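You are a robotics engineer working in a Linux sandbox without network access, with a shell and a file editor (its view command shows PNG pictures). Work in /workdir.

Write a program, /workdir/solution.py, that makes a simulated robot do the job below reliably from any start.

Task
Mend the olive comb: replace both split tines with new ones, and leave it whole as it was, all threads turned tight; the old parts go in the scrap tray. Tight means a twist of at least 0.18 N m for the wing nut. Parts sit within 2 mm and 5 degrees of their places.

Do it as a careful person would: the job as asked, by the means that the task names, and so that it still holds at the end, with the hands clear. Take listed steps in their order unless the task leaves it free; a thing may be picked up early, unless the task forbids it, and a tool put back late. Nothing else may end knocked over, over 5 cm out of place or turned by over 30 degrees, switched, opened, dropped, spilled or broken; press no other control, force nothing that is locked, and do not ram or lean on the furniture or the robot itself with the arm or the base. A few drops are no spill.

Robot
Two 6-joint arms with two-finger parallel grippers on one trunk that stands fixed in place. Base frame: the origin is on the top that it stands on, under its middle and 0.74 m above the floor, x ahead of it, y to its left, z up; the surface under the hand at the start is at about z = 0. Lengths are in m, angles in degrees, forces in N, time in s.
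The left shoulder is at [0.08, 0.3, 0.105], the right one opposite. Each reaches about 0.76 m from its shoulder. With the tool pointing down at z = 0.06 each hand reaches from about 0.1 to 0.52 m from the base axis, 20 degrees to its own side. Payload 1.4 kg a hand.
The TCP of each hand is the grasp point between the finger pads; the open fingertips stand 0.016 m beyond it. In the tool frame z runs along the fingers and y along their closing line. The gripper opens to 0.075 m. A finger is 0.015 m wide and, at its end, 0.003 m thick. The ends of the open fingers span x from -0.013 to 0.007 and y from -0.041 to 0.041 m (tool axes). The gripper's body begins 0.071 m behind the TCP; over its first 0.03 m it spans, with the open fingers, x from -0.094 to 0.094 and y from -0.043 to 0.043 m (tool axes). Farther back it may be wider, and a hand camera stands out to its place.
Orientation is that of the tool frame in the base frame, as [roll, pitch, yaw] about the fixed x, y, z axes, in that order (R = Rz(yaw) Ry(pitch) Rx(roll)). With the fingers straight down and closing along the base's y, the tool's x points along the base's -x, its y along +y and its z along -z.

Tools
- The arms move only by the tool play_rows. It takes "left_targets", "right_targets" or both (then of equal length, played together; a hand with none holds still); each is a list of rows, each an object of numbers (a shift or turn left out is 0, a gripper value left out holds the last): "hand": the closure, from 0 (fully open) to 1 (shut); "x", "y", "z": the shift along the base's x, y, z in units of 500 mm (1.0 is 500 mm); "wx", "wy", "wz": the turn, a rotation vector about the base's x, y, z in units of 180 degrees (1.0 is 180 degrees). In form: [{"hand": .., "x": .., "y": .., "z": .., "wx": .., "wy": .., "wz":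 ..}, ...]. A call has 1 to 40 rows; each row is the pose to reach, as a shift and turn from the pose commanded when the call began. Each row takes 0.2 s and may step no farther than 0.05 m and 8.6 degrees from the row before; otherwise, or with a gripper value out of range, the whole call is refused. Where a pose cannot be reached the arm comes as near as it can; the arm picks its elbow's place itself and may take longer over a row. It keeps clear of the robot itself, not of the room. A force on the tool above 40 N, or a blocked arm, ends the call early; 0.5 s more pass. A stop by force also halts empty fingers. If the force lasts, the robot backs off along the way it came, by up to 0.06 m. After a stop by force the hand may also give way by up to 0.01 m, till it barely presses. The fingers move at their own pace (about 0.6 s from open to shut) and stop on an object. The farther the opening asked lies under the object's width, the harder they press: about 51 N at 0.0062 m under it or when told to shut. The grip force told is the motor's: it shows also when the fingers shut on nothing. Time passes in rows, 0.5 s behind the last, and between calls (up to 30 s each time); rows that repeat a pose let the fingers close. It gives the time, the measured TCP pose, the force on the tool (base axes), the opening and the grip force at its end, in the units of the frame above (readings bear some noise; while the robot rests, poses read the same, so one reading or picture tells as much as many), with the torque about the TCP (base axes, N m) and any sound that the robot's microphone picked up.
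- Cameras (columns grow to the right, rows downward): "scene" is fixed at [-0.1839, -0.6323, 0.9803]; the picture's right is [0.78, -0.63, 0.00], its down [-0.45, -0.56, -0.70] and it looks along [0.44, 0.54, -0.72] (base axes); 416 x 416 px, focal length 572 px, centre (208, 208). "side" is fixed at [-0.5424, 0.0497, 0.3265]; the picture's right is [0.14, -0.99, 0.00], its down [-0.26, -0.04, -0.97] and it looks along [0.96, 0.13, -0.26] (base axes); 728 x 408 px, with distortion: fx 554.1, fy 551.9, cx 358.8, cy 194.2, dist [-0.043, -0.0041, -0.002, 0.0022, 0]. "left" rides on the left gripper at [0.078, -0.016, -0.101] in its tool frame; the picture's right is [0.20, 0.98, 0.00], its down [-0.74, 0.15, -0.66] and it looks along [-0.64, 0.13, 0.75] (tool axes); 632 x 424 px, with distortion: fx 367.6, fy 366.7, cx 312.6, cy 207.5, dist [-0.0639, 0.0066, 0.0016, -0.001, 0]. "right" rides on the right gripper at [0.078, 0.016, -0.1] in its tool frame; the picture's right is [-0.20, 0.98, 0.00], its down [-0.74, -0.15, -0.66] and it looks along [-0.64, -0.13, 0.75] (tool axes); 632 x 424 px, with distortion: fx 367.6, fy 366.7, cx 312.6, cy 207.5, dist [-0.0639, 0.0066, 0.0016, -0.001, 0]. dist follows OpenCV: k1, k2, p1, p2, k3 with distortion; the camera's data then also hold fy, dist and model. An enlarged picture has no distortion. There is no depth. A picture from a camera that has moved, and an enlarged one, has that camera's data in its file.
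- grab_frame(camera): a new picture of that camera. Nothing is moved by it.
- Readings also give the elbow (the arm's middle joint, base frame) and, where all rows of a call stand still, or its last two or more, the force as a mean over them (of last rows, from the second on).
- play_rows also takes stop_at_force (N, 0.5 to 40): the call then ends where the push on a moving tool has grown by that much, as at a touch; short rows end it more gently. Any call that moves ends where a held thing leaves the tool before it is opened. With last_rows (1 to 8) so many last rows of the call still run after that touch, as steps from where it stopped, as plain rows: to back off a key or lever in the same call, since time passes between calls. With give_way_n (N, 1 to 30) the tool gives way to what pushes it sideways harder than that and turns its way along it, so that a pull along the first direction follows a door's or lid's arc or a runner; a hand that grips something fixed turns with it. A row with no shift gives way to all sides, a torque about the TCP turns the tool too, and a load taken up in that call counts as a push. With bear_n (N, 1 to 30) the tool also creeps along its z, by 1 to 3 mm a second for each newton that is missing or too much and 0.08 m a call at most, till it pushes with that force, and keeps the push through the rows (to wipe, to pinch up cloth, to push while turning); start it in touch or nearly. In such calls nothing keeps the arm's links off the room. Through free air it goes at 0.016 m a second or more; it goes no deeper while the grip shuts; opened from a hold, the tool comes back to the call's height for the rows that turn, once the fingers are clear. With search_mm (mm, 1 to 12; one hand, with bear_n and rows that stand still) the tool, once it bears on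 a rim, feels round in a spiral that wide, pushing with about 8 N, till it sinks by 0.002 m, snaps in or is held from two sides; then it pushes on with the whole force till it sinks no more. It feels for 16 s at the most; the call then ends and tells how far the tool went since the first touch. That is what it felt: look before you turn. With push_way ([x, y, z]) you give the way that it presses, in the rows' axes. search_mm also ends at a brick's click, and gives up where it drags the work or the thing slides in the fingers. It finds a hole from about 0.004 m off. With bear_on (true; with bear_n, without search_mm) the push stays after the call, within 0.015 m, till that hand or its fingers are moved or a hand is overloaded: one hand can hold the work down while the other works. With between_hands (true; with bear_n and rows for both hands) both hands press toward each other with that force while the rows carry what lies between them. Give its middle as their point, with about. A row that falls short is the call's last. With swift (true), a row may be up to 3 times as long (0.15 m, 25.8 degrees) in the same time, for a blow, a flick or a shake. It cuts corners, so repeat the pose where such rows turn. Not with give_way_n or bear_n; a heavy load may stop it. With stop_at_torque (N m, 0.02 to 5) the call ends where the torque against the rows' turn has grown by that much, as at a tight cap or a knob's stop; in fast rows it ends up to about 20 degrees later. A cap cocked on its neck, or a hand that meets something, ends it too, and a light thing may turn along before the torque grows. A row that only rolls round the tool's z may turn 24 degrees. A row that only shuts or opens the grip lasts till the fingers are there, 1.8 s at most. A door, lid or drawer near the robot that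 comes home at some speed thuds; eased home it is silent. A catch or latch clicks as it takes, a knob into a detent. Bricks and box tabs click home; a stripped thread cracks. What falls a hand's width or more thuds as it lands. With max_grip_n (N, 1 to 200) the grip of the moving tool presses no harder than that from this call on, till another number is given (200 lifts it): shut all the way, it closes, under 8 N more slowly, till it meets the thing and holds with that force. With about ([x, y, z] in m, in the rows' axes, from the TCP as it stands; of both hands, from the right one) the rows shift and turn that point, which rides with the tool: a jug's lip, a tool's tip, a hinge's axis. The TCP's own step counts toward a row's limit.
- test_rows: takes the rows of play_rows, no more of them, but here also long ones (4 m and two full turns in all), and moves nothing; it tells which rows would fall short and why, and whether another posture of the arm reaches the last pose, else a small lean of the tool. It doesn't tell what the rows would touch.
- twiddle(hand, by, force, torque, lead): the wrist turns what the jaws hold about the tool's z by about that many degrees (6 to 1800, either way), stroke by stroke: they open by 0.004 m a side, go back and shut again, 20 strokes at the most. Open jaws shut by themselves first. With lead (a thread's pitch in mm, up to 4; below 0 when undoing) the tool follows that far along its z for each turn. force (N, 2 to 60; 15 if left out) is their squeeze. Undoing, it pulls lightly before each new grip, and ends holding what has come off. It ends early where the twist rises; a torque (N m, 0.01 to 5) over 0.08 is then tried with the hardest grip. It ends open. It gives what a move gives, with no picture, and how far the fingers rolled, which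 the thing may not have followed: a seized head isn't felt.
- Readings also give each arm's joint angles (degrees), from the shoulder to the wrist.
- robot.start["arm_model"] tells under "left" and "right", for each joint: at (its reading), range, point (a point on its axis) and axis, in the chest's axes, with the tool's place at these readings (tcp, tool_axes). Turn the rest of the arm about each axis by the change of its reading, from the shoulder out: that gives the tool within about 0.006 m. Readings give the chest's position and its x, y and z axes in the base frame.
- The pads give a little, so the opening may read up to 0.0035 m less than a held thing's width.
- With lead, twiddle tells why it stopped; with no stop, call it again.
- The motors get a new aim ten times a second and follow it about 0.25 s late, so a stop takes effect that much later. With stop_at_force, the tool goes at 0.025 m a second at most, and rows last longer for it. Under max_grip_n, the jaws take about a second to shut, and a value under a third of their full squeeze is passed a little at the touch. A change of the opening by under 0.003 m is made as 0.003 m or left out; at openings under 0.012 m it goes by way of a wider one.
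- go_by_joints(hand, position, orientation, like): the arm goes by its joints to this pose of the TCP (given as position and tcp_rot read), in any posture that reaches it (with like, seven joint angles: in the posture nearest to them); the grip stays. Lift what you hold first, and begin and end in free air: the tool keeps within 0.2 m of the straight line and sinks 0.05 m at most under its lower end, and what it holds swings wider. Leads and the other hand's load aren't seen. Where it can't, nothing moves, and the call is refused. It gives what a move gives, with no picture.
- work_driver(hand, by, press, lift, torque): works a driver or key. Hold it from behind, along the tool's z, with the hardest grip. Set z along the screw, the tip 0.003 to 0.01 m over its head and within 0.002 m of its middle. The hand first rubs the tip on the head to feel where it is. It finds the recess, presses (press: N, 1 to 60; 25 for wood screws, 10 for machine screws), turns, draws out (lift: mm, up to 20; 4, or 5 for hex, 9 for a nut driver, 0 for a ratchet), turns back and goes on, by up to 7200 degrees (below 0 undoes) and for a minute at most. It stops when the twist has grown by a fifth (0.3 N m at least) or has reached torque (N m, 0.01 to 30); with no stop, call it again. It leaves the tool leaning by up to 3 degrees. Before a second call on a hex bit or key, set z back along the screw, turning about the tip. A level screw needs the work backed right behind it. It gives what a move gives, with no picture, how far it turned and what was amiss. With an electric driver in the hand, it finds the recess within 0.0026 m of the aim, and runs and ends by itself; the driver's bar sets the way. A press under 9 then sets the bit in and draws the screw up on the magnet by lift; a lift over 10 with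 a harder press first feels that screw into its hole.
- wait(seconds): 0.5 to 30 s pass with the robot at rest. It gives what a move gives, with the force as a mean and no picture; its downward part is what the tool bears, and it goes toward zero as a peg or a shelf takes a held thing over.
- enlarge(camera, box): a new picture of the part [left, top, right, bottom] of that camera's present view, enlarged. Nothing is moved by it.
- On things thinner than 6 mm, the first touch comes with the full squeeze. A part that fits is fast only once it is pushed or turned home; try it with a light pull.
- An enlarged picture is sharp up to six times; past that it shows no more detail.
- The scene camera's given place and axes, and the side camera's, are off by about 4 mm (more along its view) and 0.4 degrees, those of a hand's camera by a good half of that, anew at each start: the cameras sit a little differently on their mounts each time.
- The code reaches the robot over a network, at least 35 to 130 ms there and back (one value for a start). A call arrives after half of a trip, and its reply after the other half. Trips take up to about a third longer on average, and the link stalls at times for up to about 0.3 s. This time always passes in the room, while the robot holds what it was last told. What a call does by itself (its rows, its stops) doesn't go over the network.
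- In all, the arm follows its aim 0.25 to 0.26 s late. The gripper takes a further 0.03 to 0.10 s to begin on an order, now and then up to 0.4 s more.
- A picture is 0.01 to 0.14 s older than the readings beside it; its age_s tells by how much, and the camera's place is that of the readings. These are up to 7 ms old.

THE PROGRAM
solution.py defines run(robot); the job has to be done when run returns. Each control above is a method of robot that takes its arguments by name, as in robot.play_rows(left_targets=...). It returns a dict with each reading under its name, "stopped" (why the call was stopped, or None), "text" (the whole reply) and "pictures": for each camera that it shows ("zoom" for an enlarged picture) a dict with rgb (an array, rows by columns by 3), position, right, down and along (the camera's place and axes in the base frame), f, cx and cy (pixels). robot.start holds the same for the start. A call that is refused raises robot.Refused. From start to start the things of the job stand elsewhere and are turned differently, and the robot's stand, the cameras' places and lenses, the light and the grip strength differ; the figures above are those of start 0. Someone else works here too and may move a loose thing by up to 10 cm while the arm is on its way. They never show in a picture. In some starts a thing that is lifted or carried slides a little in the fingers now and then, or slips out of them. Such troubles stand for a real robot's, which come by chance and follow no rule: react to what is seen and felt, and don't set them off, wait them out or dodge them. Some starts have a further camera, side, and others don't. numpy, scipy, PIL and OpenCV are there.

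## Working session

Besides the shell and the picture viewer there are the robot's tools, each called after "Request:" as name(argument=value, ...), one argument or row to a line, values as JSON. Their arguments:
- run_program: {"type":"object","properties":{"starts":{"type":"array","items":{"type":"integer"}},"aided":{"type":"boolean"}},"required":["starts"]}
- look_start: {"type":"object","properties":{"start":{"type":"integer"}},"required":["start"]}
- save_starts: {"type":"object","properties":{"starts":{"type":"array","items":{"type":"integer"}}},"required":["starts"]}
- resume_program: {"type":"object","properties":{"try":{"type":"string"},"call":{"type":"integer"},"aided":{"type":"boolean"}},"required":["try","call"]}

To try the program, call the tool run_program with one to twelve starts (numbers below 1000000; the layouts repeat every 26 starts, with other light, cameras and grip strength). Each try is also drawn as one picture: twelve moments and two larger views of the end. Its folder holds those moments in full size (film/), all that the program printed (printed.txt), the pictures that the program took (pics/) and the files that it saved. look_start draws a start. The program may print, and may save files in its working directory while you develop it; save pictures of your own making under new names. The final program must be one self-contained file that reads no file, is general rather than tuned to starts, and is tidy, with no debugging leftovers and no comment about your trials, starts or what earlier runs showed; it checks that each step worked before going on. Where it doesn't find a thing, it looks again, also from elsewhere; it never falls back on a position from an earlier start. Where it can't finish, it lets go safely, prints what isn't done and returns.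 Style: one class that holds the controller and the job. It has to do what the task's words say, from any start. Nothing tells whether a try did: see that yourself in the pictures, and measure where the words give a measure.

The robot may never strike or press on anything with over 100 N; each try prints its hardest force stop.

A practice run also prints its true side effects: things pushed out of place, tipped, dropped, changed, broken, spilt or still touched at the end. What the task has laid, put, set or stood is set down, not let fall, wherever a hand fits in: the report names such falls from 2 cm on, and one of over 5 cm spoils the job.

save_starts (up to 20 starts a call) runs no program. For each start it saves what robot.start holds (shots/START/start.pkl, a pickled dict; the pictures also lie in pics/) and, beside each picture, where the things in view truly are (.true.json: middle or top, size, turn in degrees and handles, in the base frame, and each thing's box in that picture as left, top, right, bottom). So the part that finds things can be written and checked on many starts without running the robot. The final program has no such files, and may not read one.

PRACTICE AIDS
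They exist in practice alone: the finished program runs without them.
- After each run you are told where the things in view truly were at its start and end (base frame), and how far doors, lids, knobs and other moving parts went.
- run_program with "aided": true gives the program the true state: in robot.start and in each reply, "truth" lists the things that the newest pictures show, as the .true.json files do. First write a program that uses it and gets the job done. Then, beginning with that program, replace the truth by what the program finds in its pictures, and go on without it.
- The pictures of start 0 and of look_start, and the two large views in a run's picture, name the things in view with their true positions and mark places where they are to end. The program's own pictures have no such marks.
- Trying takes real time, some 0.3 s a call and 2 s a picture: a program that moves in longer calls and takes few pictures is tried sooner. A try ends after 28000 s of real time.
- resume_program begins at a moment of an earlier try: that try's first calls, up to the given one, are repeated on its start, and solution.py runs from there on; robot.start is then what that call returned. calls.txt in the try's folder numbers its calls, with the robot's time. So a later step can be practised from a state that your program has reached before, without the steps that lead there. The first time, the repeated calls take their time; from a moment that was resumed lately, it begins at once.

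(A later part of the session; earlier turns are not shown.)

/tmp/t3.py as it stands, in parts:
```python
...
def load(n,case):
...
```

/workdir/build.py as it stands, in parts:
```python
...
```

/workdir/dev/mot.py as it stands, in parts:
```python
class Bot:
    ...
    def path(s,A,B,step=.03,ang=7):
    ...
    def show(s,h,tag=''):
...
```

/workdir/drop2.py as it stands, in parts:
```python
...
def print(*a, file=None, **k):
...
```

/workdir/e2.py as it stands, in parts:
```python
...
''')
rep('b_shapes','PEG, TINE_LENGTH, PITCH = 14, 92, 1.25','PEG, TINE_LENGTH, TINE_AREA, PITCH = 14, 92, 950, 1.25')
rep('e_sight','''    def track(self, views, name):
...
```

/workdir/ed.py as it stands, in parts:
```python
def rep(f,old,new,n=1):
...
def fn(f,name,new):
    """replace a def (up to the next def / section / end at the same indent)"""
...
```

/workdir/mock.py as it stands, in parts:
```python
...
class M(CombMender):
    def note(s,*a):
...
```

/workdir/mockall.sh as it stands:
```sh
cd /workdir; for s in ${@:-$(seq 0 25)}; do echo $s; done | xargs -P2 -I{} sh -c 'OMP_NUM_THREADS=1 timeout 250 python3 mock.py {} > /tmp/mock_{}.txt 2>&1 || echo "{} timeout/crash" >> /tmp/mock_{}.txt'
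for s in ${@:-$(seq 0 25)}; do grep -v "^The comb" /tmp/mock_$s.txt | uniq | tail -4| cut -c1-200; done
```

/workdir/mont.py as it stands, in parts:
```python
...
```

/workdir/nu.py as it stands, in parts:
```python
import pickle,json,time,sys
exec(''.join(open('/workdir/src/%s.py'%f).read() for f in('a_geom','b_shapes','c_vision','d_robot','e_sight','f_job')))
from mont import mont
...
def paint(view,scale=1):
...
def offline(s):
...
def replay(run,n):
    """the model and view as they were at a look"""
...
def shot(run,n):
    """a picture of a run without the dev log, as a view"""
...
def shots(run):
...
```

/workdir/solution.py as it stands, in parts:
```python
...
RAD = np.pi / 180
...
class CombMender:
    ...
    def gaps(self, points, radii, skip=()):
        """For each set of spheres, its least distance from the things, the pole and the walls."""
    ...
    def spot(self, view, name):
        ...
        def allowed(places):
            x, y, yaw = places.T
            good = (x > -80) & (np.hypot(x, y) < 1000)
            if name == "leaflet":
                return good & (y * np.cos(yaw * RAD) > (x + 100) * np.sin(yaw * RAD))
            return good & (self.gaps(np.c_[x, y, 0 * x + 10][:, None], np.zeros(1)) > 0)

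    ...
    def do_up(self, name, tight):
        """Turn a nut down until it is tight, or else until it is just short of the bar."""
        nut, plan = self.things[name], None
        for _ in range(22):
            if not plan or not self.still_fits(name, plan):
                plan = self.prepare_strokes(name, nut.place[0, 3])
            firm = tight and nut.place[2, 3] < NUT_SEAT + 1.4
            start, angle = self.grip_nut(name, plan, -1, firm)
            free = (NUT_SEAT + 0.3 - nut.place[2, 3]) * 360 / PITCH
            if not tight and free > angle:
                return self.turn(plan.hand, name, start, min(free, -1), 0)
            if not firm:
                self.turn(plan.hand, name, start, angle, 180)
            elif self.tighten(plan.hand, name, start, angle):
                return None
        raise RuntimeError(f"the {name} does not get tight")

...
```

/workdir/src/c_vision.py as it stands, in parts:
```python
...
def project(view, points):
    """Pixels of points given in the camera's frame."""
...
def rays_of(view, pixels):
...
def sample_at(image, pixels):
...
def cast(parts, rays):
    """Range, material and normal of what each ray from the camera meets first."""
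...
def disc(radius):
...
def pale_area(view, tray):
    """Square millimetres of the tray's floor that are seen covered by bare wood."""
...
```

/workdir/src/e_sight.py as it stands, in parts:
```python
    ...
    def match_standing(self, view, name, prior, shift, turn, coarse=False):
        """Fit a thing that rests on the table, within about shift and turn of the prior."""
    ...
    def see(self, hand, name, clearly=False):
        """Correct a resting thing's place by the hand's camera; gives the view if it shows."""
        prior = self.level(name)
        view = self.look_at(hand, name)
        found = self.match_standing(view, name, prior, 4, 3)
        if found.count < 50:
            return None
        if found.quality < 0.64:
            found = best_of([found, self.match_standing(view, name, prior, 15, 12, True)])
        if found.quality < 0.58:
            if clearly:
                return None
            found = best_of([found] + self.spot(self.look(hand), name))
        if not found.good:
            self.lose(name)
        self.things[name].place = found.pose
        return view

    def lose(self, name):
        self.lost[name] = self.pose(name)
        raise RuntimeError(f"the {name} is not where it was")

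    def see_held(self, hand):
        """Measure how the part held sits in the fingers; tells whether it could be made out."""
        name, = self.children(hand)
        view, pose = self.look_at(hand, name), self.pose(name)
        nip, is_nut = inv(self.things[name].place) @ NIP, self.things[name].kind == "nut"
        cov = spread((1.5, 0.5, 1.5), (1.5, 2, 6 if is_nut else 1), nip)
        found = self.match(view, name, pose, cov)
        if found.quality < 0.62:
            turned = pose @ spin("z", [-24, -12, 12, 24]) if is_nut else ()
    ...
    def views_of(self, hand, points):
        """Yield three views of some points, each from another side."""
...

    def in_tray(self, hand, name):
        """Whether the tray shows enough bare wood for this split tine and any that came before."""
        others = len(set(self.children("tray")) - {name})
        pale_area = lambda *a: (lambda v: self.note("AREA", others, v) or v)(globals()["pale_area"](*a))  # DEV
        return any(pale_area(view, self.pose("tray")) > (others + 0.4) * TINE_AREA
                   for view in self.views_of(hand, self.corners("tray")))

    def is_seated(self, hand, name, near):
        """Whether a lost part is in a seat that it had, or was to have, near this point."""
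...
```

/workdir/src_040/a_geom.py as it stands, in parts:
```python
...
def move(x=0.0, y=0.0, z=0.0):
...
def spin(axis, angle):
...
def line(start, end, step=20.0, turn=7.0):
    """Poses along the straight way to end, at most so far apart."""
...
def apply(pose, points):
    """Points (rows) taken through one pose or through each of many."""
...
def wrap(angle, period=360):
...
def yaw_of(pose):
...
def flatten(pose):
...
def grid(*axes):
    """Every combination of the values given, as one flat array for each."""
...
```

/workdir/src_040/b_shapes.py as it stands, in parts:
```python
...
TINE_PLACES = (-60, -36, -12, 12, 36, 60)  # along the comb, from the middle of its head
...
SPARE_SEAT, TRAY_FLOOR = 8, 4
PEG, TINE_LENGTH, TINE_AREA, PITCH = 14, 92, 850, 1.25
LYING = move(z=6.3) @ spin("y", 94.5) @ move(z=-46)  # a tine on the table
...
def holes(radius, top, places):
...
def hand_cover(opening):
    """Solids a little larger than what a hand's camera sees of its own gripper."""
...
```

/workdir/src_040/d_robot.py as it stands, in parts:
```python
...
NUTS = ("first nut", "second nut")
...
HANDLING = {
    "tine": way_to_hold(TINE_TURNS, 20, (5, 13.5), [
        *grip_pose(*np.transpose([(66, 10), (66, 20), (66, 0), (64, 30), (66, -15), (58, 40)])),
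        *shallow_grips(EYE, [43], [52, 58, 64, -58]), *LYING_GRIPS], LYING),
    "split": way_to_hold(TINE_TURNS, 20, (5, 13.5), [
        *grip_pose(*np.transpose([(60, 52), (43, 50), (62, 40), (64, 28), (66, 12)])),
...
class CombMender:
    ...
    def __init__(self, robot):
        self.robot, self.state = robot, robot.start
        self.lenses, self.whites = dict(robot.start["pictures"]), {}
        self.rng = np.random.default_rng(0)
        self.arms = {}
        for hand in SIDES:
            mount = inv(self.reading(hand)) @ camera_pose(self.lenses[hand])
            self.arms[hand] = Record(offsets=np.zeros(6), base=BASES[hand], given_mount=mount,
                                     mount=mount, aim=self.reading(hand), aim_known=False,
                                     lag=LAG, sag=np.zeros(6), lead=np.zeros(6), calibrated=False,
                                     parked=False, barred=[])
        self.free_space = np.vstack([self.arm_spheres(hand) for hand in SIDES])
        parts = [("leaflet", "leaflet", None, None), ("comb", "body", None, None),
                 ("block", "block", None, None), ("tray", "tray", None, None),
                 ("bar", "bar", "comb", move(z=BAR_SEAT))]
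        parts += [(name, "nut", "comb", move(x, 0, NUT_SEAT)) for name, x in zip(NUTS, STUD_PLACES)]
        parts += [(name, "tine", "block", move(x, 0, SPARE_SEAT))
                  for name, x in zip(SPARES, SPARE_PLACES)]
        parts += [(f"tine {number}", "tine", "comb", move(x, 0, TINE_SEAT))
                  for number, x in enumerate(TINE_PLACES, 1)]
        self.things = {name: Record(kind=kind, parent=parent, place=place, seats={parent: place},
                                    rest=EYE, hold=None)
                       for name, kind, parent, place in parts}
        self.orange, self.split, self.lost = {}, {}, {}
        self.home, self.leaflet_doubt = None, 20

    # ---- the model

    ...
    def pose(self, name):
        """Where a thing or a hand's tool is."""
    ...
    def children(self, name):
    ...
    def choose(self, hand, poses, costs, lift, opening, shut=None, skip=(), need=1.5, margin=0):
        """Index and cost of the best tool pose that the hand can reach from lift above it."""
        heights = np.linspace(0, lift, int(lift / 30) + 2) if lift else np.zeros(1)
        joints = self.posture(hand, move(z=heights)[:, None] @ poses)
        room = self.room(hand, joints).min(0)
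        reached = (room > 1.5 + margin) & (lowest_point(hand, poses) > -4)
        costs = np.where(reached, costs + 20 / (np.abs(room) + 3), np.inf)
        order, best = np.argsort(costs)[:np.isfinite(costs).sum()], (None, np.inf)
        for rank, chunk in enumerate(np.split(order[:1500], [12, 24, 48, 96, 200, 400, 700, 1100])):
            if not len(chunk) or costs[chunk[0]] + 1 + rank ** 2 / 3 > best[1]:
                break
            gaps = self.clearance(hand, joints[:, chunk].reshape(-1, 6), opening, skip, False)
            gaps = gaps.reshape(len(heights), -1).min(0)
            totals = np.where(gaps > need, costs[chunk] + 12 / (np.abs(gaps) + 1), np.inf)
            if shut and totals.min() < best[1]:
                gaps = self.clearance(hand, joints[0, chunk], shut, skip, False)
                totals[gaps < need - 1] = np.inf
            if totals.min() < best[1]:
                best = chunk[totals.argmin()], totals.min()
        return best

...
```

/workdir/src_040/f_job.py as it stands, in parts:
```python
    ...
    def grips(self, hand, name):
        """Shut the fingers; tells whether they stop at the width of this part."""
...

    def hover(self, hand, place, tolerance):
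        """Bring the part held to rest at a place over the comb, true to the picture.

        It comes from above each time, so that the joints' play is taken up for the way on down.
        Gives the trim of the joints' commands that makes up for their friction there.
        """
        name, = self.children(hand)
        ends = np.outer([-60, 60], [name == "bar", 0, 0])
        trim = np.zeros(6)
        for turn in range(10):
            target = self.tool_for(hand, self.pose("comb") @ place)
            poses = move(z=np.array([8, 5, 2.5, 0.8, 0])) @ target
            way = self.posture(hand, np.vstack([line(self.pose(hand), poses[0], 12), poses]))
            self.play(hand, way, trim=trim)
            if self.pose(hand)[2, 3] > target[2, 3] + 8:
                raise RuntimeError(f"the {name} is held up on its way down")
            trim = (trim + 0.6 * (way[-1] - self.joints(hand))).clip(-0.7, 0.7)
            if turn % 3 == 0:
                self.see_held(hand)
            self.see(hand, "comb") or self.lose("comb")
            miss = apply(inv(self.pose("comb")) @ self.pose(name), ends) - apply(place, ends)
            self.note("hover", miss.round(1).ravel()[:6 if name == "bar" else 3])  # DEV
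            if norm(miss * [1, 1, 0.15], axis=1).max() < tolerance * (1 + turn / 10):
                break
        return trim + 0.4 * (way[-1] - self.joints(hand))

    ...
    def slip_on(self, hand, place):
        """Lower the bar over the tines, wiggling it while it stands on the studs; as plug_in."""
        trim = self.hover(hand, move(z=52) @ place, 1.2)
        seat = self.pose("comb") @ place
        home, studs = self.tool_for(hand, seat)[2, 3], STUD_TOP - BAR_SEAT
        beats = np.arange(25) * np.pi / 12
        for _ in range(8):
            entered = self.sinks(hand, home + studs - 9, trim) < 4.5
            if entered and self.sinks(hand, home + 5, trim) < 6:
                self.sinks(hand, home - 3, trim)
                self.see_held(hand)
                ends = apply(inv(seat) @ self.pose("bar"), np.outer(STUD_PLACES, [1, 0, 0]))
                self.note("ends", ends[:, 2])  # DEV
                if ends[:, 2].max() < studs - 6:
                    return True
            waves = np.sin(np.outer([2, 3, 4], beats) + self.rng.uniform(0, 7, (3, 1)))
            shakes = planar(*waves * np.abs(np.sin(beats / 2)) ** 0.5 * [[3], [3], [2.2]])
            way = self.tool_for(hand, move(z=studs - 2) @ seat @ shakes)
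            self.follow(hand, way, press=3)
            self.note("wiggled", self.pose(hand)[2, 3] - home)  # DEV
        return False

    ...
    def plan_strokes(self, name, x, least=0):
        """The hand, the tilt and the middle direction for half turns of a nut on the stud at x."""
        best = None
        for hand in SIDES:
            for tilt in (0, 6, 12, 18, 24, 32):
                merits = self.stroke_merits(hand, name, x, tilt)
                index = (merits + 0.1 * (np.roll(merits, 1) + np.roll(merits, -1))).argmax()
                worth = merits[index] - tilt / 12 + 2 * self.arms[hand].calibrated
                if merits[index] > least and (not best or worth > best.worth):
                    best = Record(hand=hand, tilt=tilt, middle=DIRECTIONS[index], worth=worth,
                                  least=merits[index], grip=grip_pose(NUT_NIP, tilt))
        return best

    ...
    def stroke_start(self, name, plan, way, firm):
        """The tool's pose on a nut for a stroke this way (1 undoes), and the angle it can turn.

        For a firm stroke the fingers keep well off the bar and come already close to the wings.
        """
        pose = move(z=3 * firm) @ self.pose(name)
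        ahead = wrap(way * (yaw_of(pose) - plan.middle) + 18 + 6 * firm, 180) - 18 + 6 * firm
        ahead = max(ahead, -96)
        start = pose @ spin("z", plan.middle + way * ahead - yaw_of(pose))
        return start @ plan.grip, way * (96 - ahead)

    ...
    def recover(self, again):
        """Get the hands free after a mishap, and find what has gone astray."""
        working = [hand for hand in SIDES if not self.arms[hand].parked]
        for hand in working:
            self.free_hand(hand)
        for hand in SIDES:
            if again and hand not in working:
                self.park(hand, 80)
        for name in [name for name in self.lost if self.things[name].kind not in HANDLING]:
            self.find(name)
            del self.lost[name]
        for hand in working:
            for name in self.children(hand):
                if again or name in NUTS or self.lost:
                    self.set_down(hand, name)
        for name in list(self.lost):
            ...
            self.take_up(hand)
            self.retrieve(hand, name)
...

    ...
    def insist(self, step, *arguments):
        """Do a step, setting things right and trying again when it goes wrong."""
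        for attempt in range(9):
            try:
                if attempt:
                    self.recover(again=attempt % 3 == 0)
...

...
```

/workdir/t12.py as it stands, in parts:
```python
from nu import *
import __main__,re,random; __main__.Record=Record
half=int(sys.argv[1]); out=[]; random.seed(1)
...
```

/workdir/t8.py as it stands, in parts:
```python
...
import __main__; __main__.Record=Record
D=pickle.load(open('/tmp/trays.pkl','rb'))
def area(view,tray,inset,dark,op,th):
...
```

View /workdir/v/a.png

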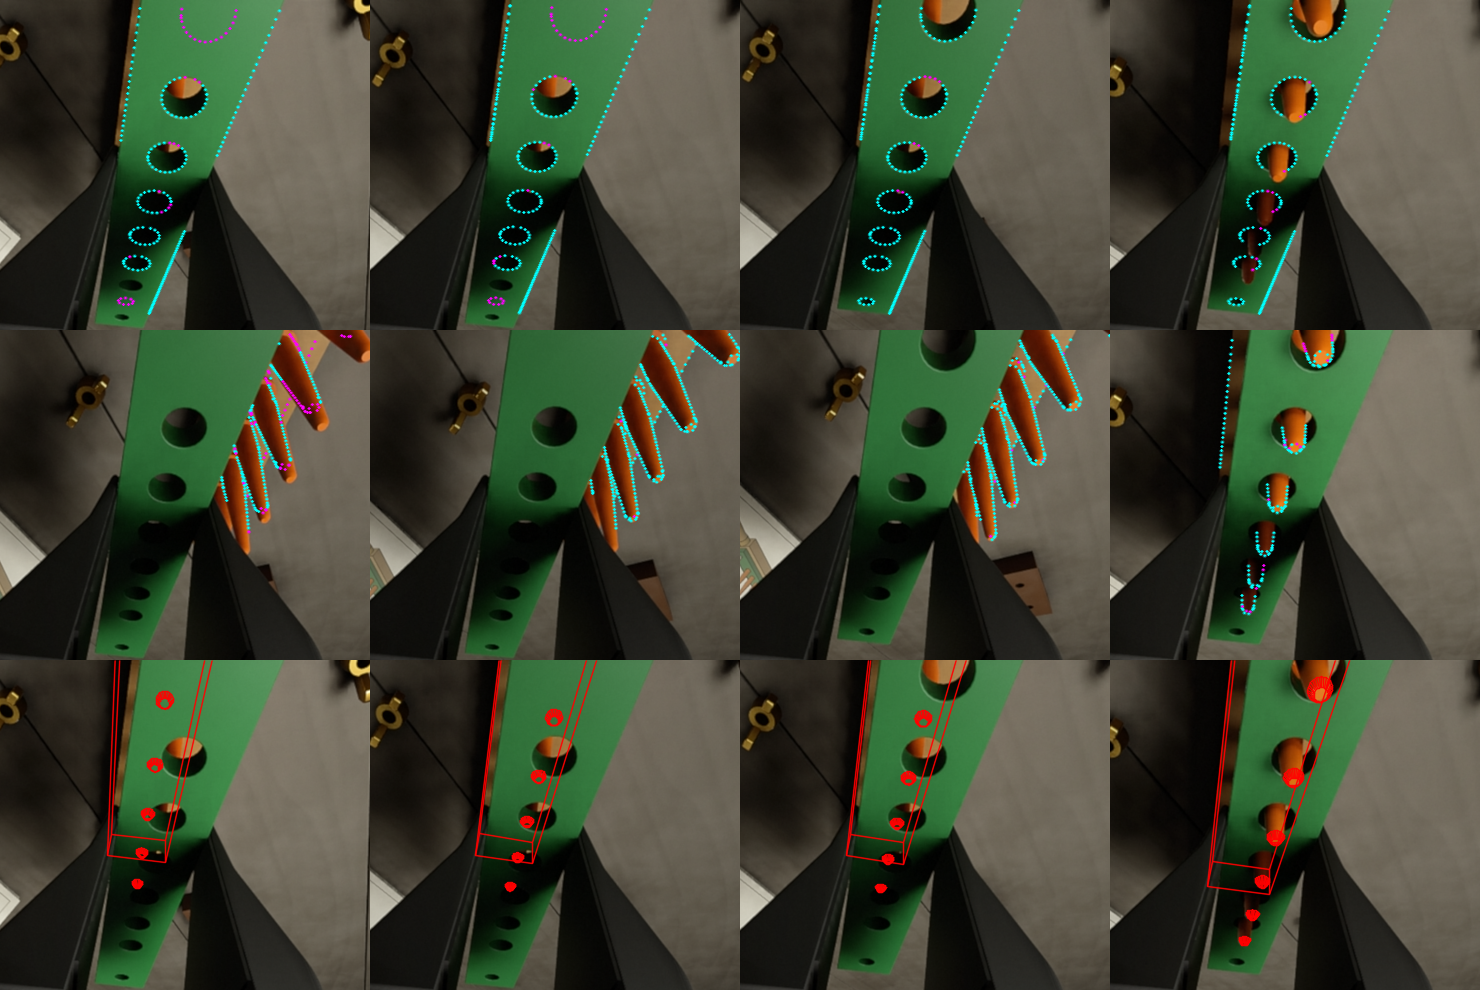

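```bash
cd /workdir && cat > t11.py <<'E'
from nu import *
ims=[]
for s in (313,314,320):
    run=f'040_start{s}'; m=offline(s%26); T=m.pose('tray'); row=[]
    for n,P in shots(run):
        p=apply(inv(P),T[:3,3])
        if P[2,3]<800 and 150<p[2]<700 and abs(p[:2]/p[2]).max()<.5:
            v=shot(run,n); 
            if norm(project(v,p)-v.size/2)>170: continue
            v.camera='left'; f=m.match_standing(v,'tray',T,4,3,True)
            if not f.good: continue
            a=pale_area(v,f.pose); v.marks=[]; im=cv2.resize(paint(v),(253,170),interpolation=cv2.INTER_AREA); cv2.putText(im,f'{s}:{n} {a}',(3,14),0,.5,(0,255,255),1); ims.append(im)
ims+=[ims[0]*0]*(-len(ims)%6)
cv2.imwrite('v/a.png',np.vstack([np.hstack(ims[k:k+6]) for k in range(0,len(ims),6)]))
E
python3 t11.py; grep -h AREA runs/041_*/log.txt | tr '\n' ';'; cat >> t13.py <<'E'
print('++++')
M=[(d[4]-q,d[0],d[1],d[2],round(d[4],2),d[5],c,round(x)) for d in D if d[3]=='comb' and 'bar' not in d[2] and d[4]>.55 for q,c,x in d[6] if abs(x)>10 and c>=25]
for m in sorted(M)[:10]: print('   %.3f'%m[0],*m[1:])
E
python3 t13.py | sed -n '/++++/,$p'
```

```text
244 375 AREA 0 857;266 400 AREA 1 2116;221 354 AREA 0 1043;240 378 AREA 1 1166;242 379 AREA 1 1308;253 398 AREA 0 590;271 423 AREA 1 2378;229 361 AREA 0 616;245 382 AREA 1 216;247 384 AREA 1 1423;217 363 AREA 0 693;235 385 AREA 1 1370;++++
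   -0.161 039_start226 14 find the parts 0.64 636 634 -24
   0.004 039_start226 14 find the parts 0.64 636 582 22
   0.046 038_start208 768 tighten the first nut 0.58 356 363 -24
   0.063 038_start218 556 tighten the first nut 0.59 343 381 -25
   0.070 041_start316 214 scrap split tine 5 0.8 244 240 11
   0.085 038_start218 203 scrap split tine 5 0.65 239 233 16
   0.086 039_start216 330 fit the second spare 0.72 314 287 24
   0.091 038_start217 199 scrap split tine 5 0.68 244 232 15
   0.092 038_start211 196 scrap split tine 5 0.66 264 251 15
   0.094 038_start221 475 tighten the second nut 0.73 592 639 24
```

View /workdir/v/a.png

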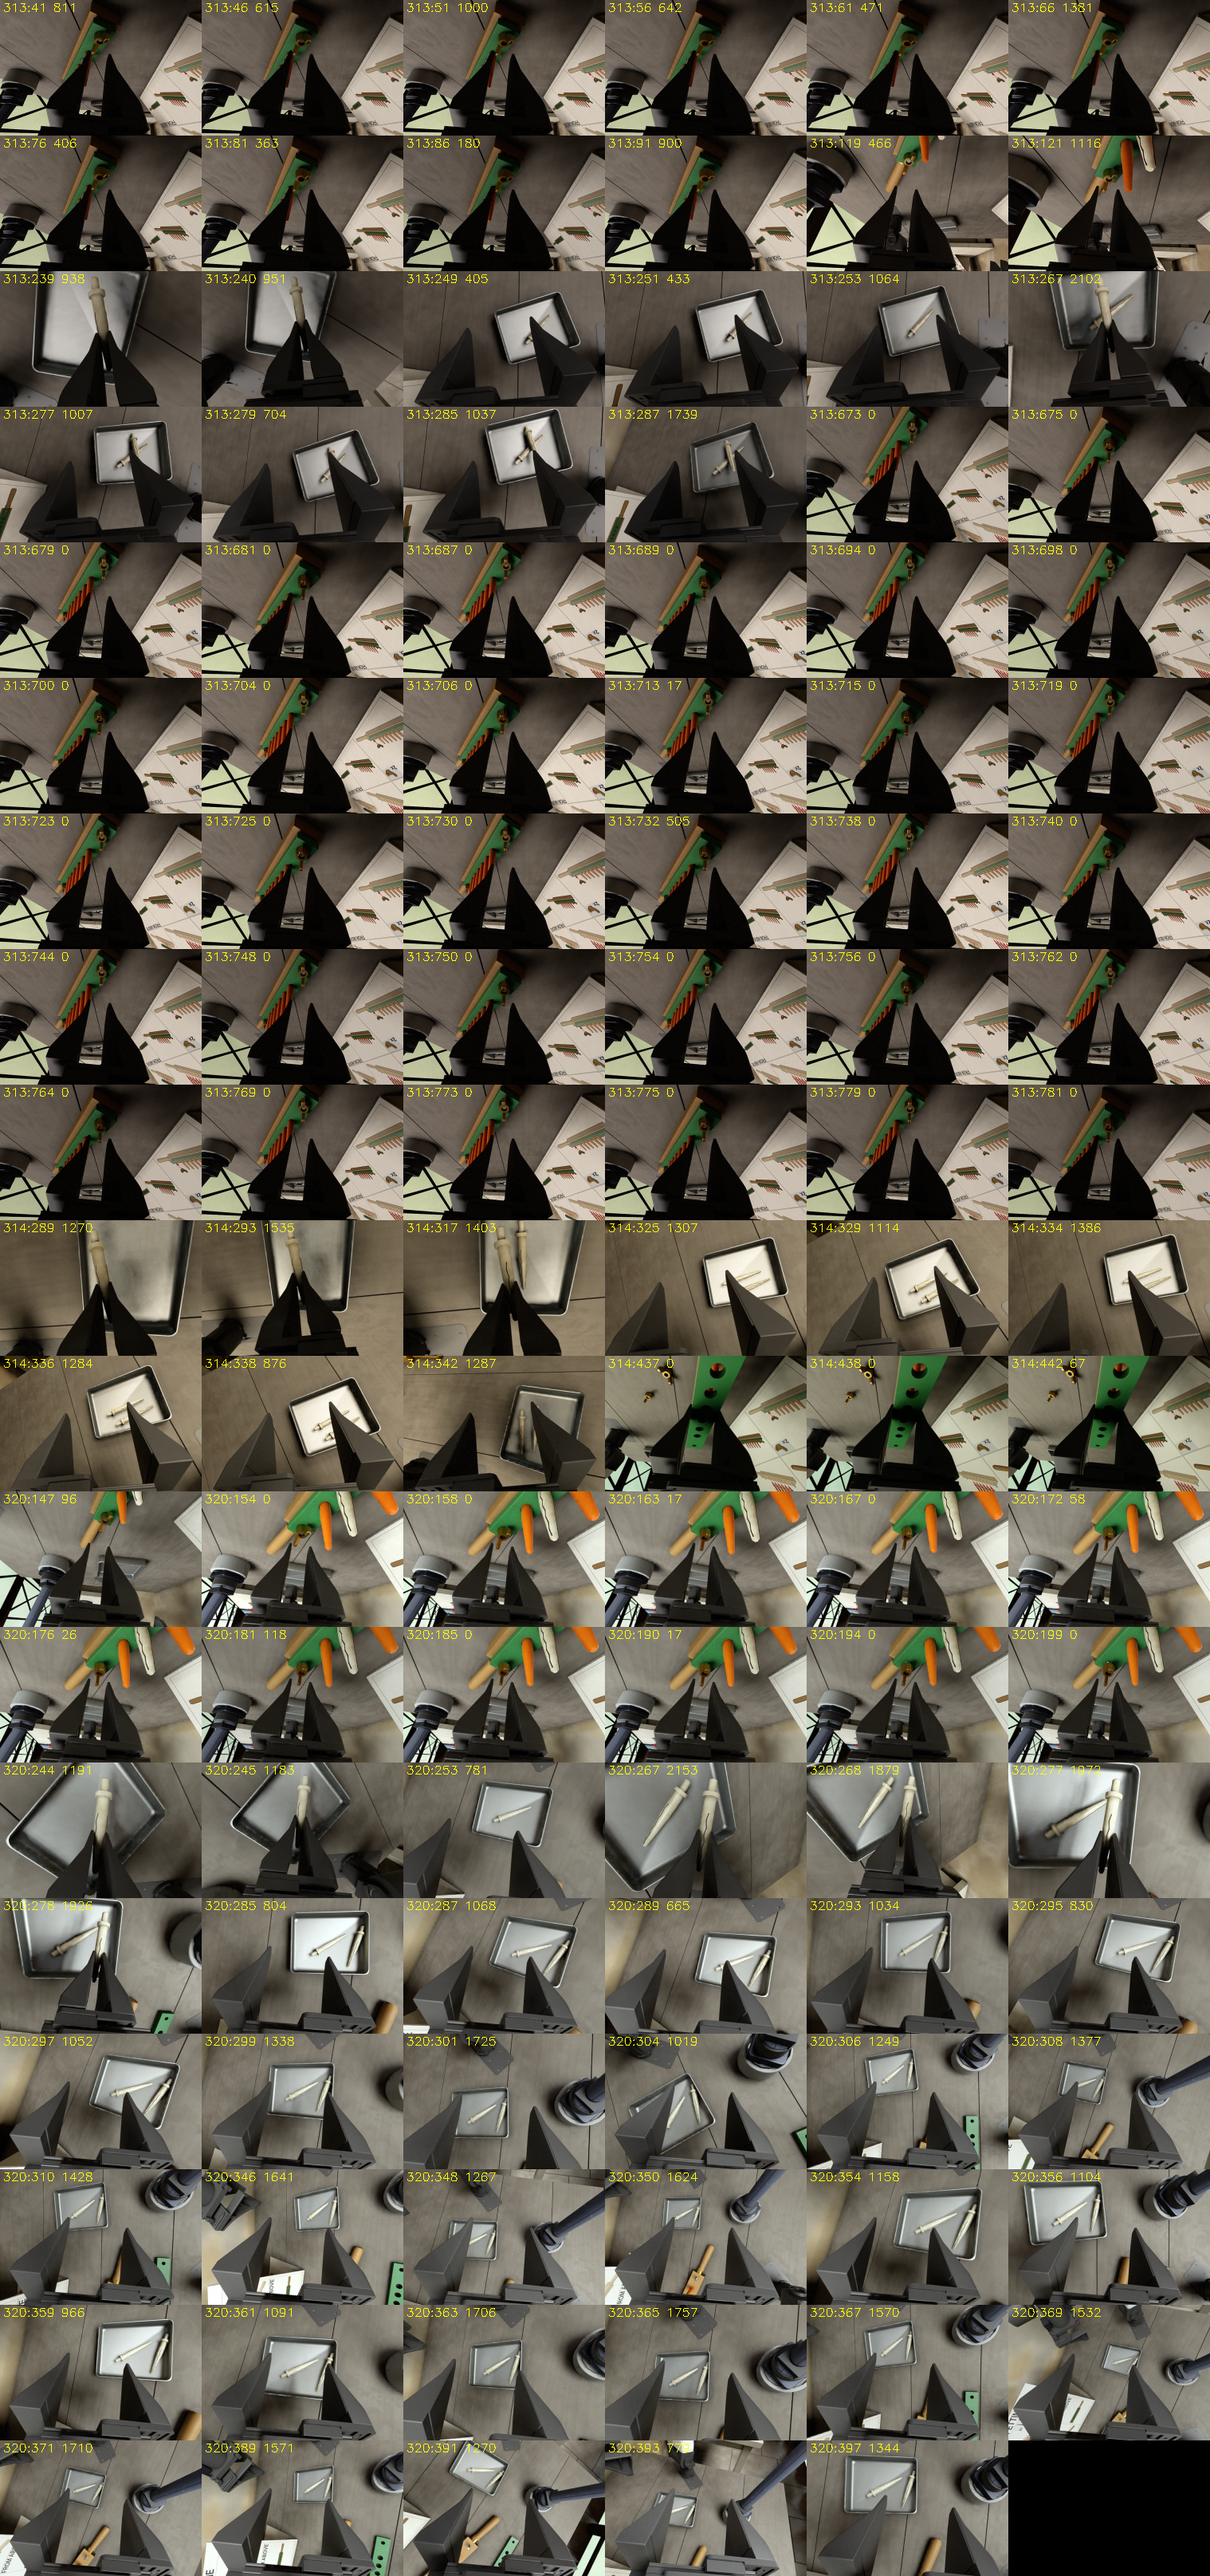

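```bash
cd /workdir && cat > t14.py <<'E'
from nu import *
import __main__,os; __main__.Record=Record
if not os.path.exists('/tmp/trays2.pkl'):
    D=pickle.load(open('/tmp/trays.pkl','rb'))
    for s,hand,c,ns in ((313,'right',1,(249,251,253)),(313,'right',2,(277,279,285,287)),(314,'right',2,(325,329,334,336,338,342)),(320,'left',1,(253,)),(320,'left',2,(285,287,289,293,295,297,299,354,356,359))):
        m=offline(s%26); T=m.pose('tray')
        for n in ns:
            v=shot(f'040_start{s}',n); v.camera=hand; v.cover=[(hand_cover(75),inv(m.arms[hand].mount))]; f=m.match_standing(v,'tray',T,4,3,True); v.maps={}; D.append((s,c,v,f.pose))
    for run in glob.glob('runs/041_*'):
        for l in open(run+'/log.txt'):
            w=l.split()
            if w[2]=='AREA': m,v=replay(run[5:],int(w[0])); D.append((run[-3:]+'b',int(w[3])+1,v,m.pose('tray')))
    R=[]
    for s,c,view,tray in D:
        x, y = np.mgrid[-62:63, -77:78]
        floor, eye = np.dstack([x, y, 0 * x + 10]), (inv(tray) @ view.pose)[:3, 3]
        at_rim = floor + (eye - floor) * 18 / (eye[2] - 10)
        pixels = project(view, apply(inv(view.pose) @ tray, floor))
        covered = cast(view.cover, rays_of(view, pixels.reshape(-1, 2)))[1].reshape(x.shape) > 0
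        R.append((s,c,sample_at(view.features,pixels),np.maximum(abs(at_rim), abs(floor))[..., :2],((pixels > 0) & (pixels < view.size)).all(2) & ~covered,sample_at(view.image,pixels)))
    pickle.dump(R,open('/tmp/trays2.pkl','wb'))
R=pickle.load(open('/tmp/trays2.pkl','rb'))
ways=spin('z',np.arange(0,180,5.))[:,:2,0]
def run(r,inset,th,dark,L,W,rad,show=None):
    s,c,F,ext,ok,im=r
    shown=ok&(ext<[57-inset,72-inset]).all(2)
    t=cv2.GaussianBlur(F,(0,0),1.5); yellow=cv2.morphologyEx(t[...,0]-t[...,1],cv2.MORPH_TOPHAT,disc(rad))
    pale=np.float32(shown*(t[...,2]>np.median(t[...,2])-dark)*np.clip(yellow/th-.5,0,1)); p0=pale.copy(); out=[]; im=np.uint8(im[...,::-1]).copy()
    K=[cv2.line(np.zeros((2*L+1,2*L+1),np.float32),*np.rint(L+np.outer([-L,L],w)).astype(int).tolist(),1,3) for w in ways]
    for k in range(c+1):
        S=np.array([cv2.filter2D(pale,-1,q/q.sum(),borderType=cv2.BORDER_CONSTANT) for q in K]); a,yy,xx=np.unravel_index(S.argmax(),S.shape); out.append(S.max())
        e=np.rint([xx,yy]+np.outer([-60,60],ways[a])).astype(int).tolist(); cv2.line(pale,*e,0,W); cv2.line(im,*np.rint([xx,yy]+np.outer([-L,L],ways[a])).astype(int).tolist(),(0,0,255) if k==c else (255,0,0))
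    if show is not None: cv2.putText(im,'%s %.2f %.2f'%(s,out[-2],out[-1]),(2,10),0,.38,(0,255,255)); show.append((out[-2],out[-1],np.vstack([im,np.uint8(255*np.dstack([p0,p0,np.maximum(p0,.3*~shown)]))])))
    return out[-2:],shown.mean()
if __name__=='__main__':
  for p in ((0,.06,.3,40,17,14),(0,.06,.5,40,17,9),(0,.04,.3,40,17,9),(-3,.05,.3,40,17,9),(0,.05,.3,35,17,9),(0,.05,.3,40,21,9)):
    A=[run(r,*p) for r in R]; a=np.array([x[0] for x in A]); vis=np.array([x[1] for x in A])
    print(p,'true',np.percentile(a[:,0],[0,10,25,50]),'clear',np.percentile(a[vis>np.median(vis),0],[0,5,10,25,50]),'false',np.percentile(a[:,1],[50,75,90,97,100]))
E
python3 t14.py
```

```text
(0, 0.06, 0.3, 40, 17, 14) true [0.23 0.44 0.55 0.73] clear [0.47 0.55 0.61 0.74 0.85] false [0.06 0.16 0.26 0.38 0.52]
(0, 0.06, 0.5, 40, 17, 9) true [0.25 0.45 0.58 0.75] clear [0.49 0.61 0.67 0.74 0.86] false [0.05 0.12 0.23 0.34 0.8 ]
(0, 0.04, 0.3, 40, 17, 9) true [0.23 0.44 0.58 0.74] clear [0.54 0.61 0.67 0.74 0.88] false [0.07 0.15 0.28 0.5  0.56]
(-3, 0.05, 0.3, 40, 17, 9) true [0.21 0.44 0.55 0.73] clear [0.51 0.57 0.64 0.72 0.85] false [0.05 0.13 0.28 0.38 0.52]
(0, 0.05, 0.3, 35, 17, 9) true [0.25 0.48 0.58 0.8 ] clear [0.51 0.6  0.64 0.79 0.92] false [0.12 0.23 0.34 0.41 0.58]
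(0, 0.05, 0.3, 40, 21, 9) true [0.21 0.43 0.54 0.72] clear [0.49 0.56 0.63 0.71 0.85] false [0.   0.04 0.12 0.19 0.38]
```

```bash
cd /workdir && python3 - <<'E'
from ed import *
fn('c_vision','pale_area','''
def tines_in_tray(view, tray):
    """How many long streaks of bare wood the tray's floor shows."""
    y, x = np.mgrid[-73:74, -58:59]
    floor, eye = np.dstack([x, y, 0 * x + 10]), (inv(tray) @ view.pose)[:3, 3]
    at_rim = floor + (eye - floor) * 18 / (eye[2] - 10)
    pixels = project(view, apply(inv(view.pose) @ tray, floor))
    covered = cast(view.cover, rays_of(view, pixels.reshape(-1, 2)))[1].reshape(x.shape) > 0
    within = np.maximum(abs(at_rim), abs(floor))[..., :2] < [57, 72]
    shown = (within & (pixels > 0) & (pixels < view.size)).all(2) & ~covered
    tints = cv2.GaussianBlur(sample_at(view.features, pixels), (0, 0), 1.5)
    yellow = cv2.morphologyEx(tints[..., 0] - tints[..., 1], cv2.MORPH_TOPHAT, disc(9))
    light = tints[..., 2] > np.median(tints[..., 2]) - 0.3
    wood, ways = shown * light * np.clip(20 * yellow - 0.5, 0, 1), spin("z", range(0, 180, 5))

    def streak(image, middle, way, length, value, width):
        ends = np.rint(middle + np.outer([-0.5, 0.5], length * way[:2, 0]))
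        return cv2.line(image, *ends.astype(int).tolist(), value, width)

    kernels = [streak(np.zeros((81, 81), np.float32), 40, way, 80, 1, 3) for way in ways]
    for count in range(4):
        shares = np.array([cv2.filter2D(wood, -1, kernel, borderType=cv2.BORDER_CONSTANT)
                           / kernel.sum() for kernel in kernels])
        if shares.max() < 0.36:
            break
        way, row, column = np.unravel_index(shares.argmax(), shares.shape)
        streak(wood, [column, row], ways[way], 120, 0, 21)
    return count
''')
rep('b_shapes','PEG, TINE_LENGTH, TINE_AREA, PITCH = 14, 92, 850, 1.25','PEG, TINE_LENGTH, PITCH = 14, 92, 1.25')
fn('e_sight','in_tray','''
    def in_tray(self, hand, name):
        """Whether the tray shows this split tine as well as any that came before."""
        others, tray = len(set(self.children("tray")) - {name}), self.pose("tray")
        floor = apply(tray, np.stack(grid([-55, -18, 18, 55], [-70, -23, 23, 70], [10]), -1))
        tines_in_tray = lambda *a: (lambda v: self.note("COUNT", others, v) or v)(globals()["tines_in_tray"](*a))  # DEV
        return any(tines_in_tray(view, tray) > others for view in self.views_of(hand, floor))
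''')
rep('e_sight','''            self.lose(name)
        self.things[name].place = found.pose
        return view
''','''            self.lose(name)
        if name in ("comb", "bar") and "bar" not in self.children(hand):
            found = self.along_row(view, name, found)
        self.things[name].place = found.pose
        return view

    def along_row(self, view, name, found):
        """The match, or a better one by whole steps along a row of like tines or holes."""
        step = TINE_PLACES[1] - TINE_PLACES[0]
        for prior in found.pose @ move([-step, step]):
            rival = self.match_standing(view, name, prior, 4, 3)
            if rival.count > 0.7 * found.count and rival.quality > found.quality + 0.025:
                self.note("ALIAS", name)  # DEV
                return self.along_row(view, name, rival)
        return found
''')
rep('f_job','''        ahead = wrap(way * (yaw_of(pose) - plan.middle) + 18 + 6 * firm, 180) - 18 + 6 * firm
        ahead = max(ahead, -96)
''','''        headings = yaw_of(np.array([pose, self.pose(plan.hand) @ inv(plan.grip)]))
        wings, fingers = wrap(way * (headings - plan.middle))
        # Where the wings can be taken at either end of the half turn, the hand keeps to its end.
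        latest = 72 - 6 * firm + 5 * (fingers > 0)
        ahead = max(latest - (latest - wings) % 180 + 12 * firm, -96)
''')
rep('f_job','def hover(self, hand, place, tolerance):','def hover(self, hand, place, tolerance, trim=0.0):')
rep('f_job','''        trim = np.zeros(6)
        for turn in range(10):''','''        for turn in range(10):''')
rep('f_job','''            self.see(hand, "comb") or self.lose("comb")
            miss''','''            if not self.see(hand, "comb") and name != "bar":  # the bar may well hide the comb
                self.lose("comb")
            miss''')
rep('f_job','''        trim = self.hover(hand, move(z=52) @ place, 1.2)
''','''        trim = self.hover(hand, move(z=82) @ place, 1.5)
        trim = self.hover(hand, move(z=52) @ place, 1.2, trim)
''')
rep('f_job','if again or name in NUTS or self.lost:','if again or name in (*NUTS, "bar") or self.lost:')
rep('d_robot','''        self.home, self.leaflet_doubt = None, 20
''','''        self.home, self.leaflet_doubt = None, 20
        self.variety = 0  # how much chance sways a choice; it grows while a step keeps failing
''')
rep('d_robot','''        costs = np.where(reached, costs + 20 / (np.abs(room) + 3), np.inf)
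''','''        costs = np.where(reached, costs + 20 / (np.abs(room) + 3), np.inf)
        costs += self.variety * self.rng.random(len(costs))
''')
rep('f_job','''                worth = merits[index] - tilt / 12 + 2 * self.arms[hand].calibrated
''','''                worth = (merits[index] - tilt / 12 + 2 * self.arms[hand].calibrated
                         + self.variety * self.rng.random())
''')
rep('f_job','''        for attempt in range(9):
            try:''','''        for attempt in range(9):
            self.variety = attempt // 2
            try:''')
E
cat > t11.py <<'E'
from nu import *
import __main__; __main__.Record=Record
D=pickle.load(open('/tmp/trays.pkl','rb')); t=time.time(); print([(c,tines_in_tray(v,T)) for s,c,v,T in D if tines_in_tray(v,T)!=c],len(D),time.time()-t)
m,_=replay('041_start311',326); arm=m.arms['left']; m.note=lambda *a:print('  ',*a); ims=[]
def at(n):
    v=shot('040_start311',n); v.camera='left'; R=v.pose@inv(arm.given_mount)
    m.state=dict(m.state,left_position=R[:3,3]/1000,left_tcp_rot=Rotation.from_matrix(R[:3,:3]).as_euler('xyz',True))
    v.pose=m.pose('left')@arm.mount; v.cover=[(hand_cover(48),inv(arm.mount))]; return v
for n in (354,356,406,463):
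    v=at(n); m.look=lambda *a:v; m.things['bar'].place=flatten(m.pose('left')@inv(HANDLING['bar'].grips[2])); print(n); m.see('left','bar'); v.marks=v.marks[:1]; ims.append(cv2.resize(paint(v),(380,255),interpolation=cv2.INTER_AREA))
cv2.imwrite('v/a.png',np.hstack(ims))
E
python3 t11.py
```

```text
[(2, 1)] 72 7.803467750549316
354
   match left bar q 0.01 n 248 [-0.   0.6  0.   0.   0.  -0.3] False
   match left bar q 0.06 n 185 [ 18.5  44.2  -0.    0.1   0.  -19.9] True
   spot left bar 0.54 [244.  45.  -0.]
   match left bar q 0.76 n 203 [ 3.9 -0.9  0.5 -0.1 -0.3  0.9] False
   spot left bar 0.54 [243.  45. 180.]
   match left bar q 0.76 n 203 [-4.   0.9  0.5  0.1  0.2  0.9] False
   spot left bar 0.50 [ 316.   42. -181.]
   match left bar q 0.71 n 159 [-4.  -2.3  0.5  0.1  0.1  1.7] False
   match left bar q 0.75 n 195 [-0.1  0.  -0.   0.   0.1  0. ] False
   match left bar q 0.74 n 198 [-0.   0.  -0.1  0.   0.1  0. ] False
356
   match left bar q 0.73 n 248 [-0.9  0.4  0.6 -0.   0.1 -0.2] False
   match left bar q 0.81 n 267 [ 0.   0.   0.1  0.  -0.   0. ] False
   ALIAS bar
   match left bar q 0.67 n 261 [-0.  0. -0.  0. -0.  0.] False
   match left bar q 0.74 n 248 [ 0.  0.  0. -0.  0. -0.] False
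406
   match left bar q 0.76 n 308 [ 2.3 -6.4 -0.1 -0.5  0.1 -1.1] False
   match left bar q 0.81 n 335 [-0.  -0.  -0.  -0.2  0.  -0. ] False
   ALIAS bar
   match left bar q 0.69 n 334 [-0.1 -0.  -0.  -0.2  0.   0. ] False
   match left bar q 0.76 n 310 [-0.  -0.  -0.1 -0.2  0.1 -0. ] False
463
   match left bar q 0.82 n 313 [ 2.4 -2.4  0.3  0.   0.  -0.2] False
   match left bar q 0.68 n 336 [ 0.   0.   0.1  0.   0.  -0. ] False
   match left bar q 0.75 n 281 [ 0.   0.   0.1  0.   0.  -0. ] False
```

View /workdir/v/a.png

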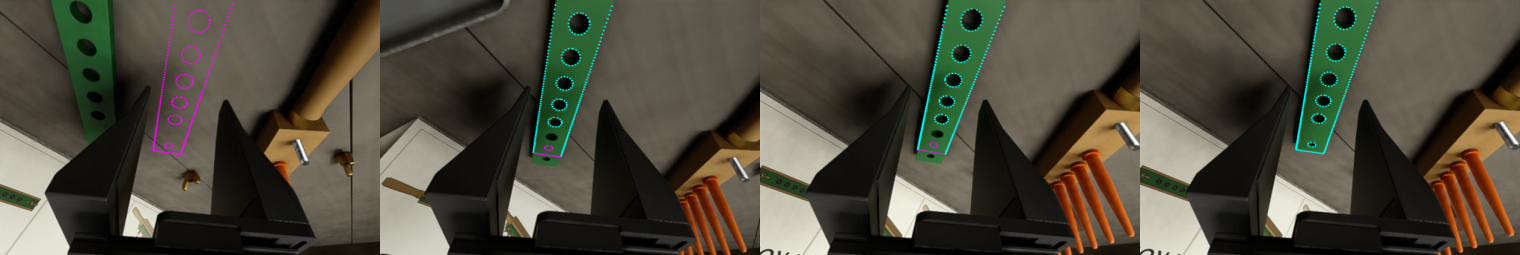

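```bash
cd /workdir && python3 - <<'E'
from ed import *
rep('e_sight','''            return good & (self.gaps(np.c_[x, y, 0 * x + 10]''','''            if name == "bar" and before is not None:  # its ends look alike; it keeps its way round
                good &= np.cos((yaw - yaw_of(before)) * RAD) > 0
            return good & (self.gaps(np.c_[x, y, 0 * x + 10]''')
rep('f_job','NUT_SEAT + 0.3 - nut','NUT_SEAT + 0.4 - nut')
E
python3 build.py final; awk 'length>100{print FNR": "length": "$0}' solution.py; python3 build.py troubles=25; bash mockall.sh 1 6 9 16 | cut -c1-170; cp -r src src_042
```

```text
2417 lines
2526 lines
1 Pr[ 374 -245] l18:3.2 l18:3.4 l/0 r/0 (80) T270@72 r/0 (67) T310@72 l/1 l/1 l/0 l18:3.2 l/0 l18:3.2 r18:3.5 relay l/1 r/0 r18:3.5 l18:3.2 sim 639 cpu 13
 [-20.    -8.3  100.12  73.18   0.    -0.  ]] [ 1.98 10.48] [ 1.98 10.48] [[252.79 373.8  146.9 ]
 [293.4  215.05 174.92]] 74.89999999999999
Trouble: no free way for the left arm
6 back4 TROUBLE:no free way for the left arm r18:3.2 r12:0.7 r/0 r/2 (65) T360@67 r/4 (50) T388@65 r/1 r/1 r/0 r18:3.2 r/0 r18:3.2 r12:0.7 r/0 r12:0.7 r18:3.2 sim 615 cpu
9 Pr[ 273 -300] l6:5.6 l18:2.7 l/2 l/0 (80) T364@76 l/0 (76) T300@75 l/5 l/3 l/2 l6:5.6 l/0 l6:5.6 l18:2.7 l/0 l18:2.7 l6:5.6 sim 614 cpu 11
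16 Pr[  60 -513] back2 l18:3.3 r0:3.3 r/1 r/0 (77) T300@75 r/0 (75) T320@74 r/1 r/1 r/1 l18:3.3 l/0 l18:3.3 r0:3.3 r/0 r0:3.3 l18:3.3 sim 635 cpu 13
```

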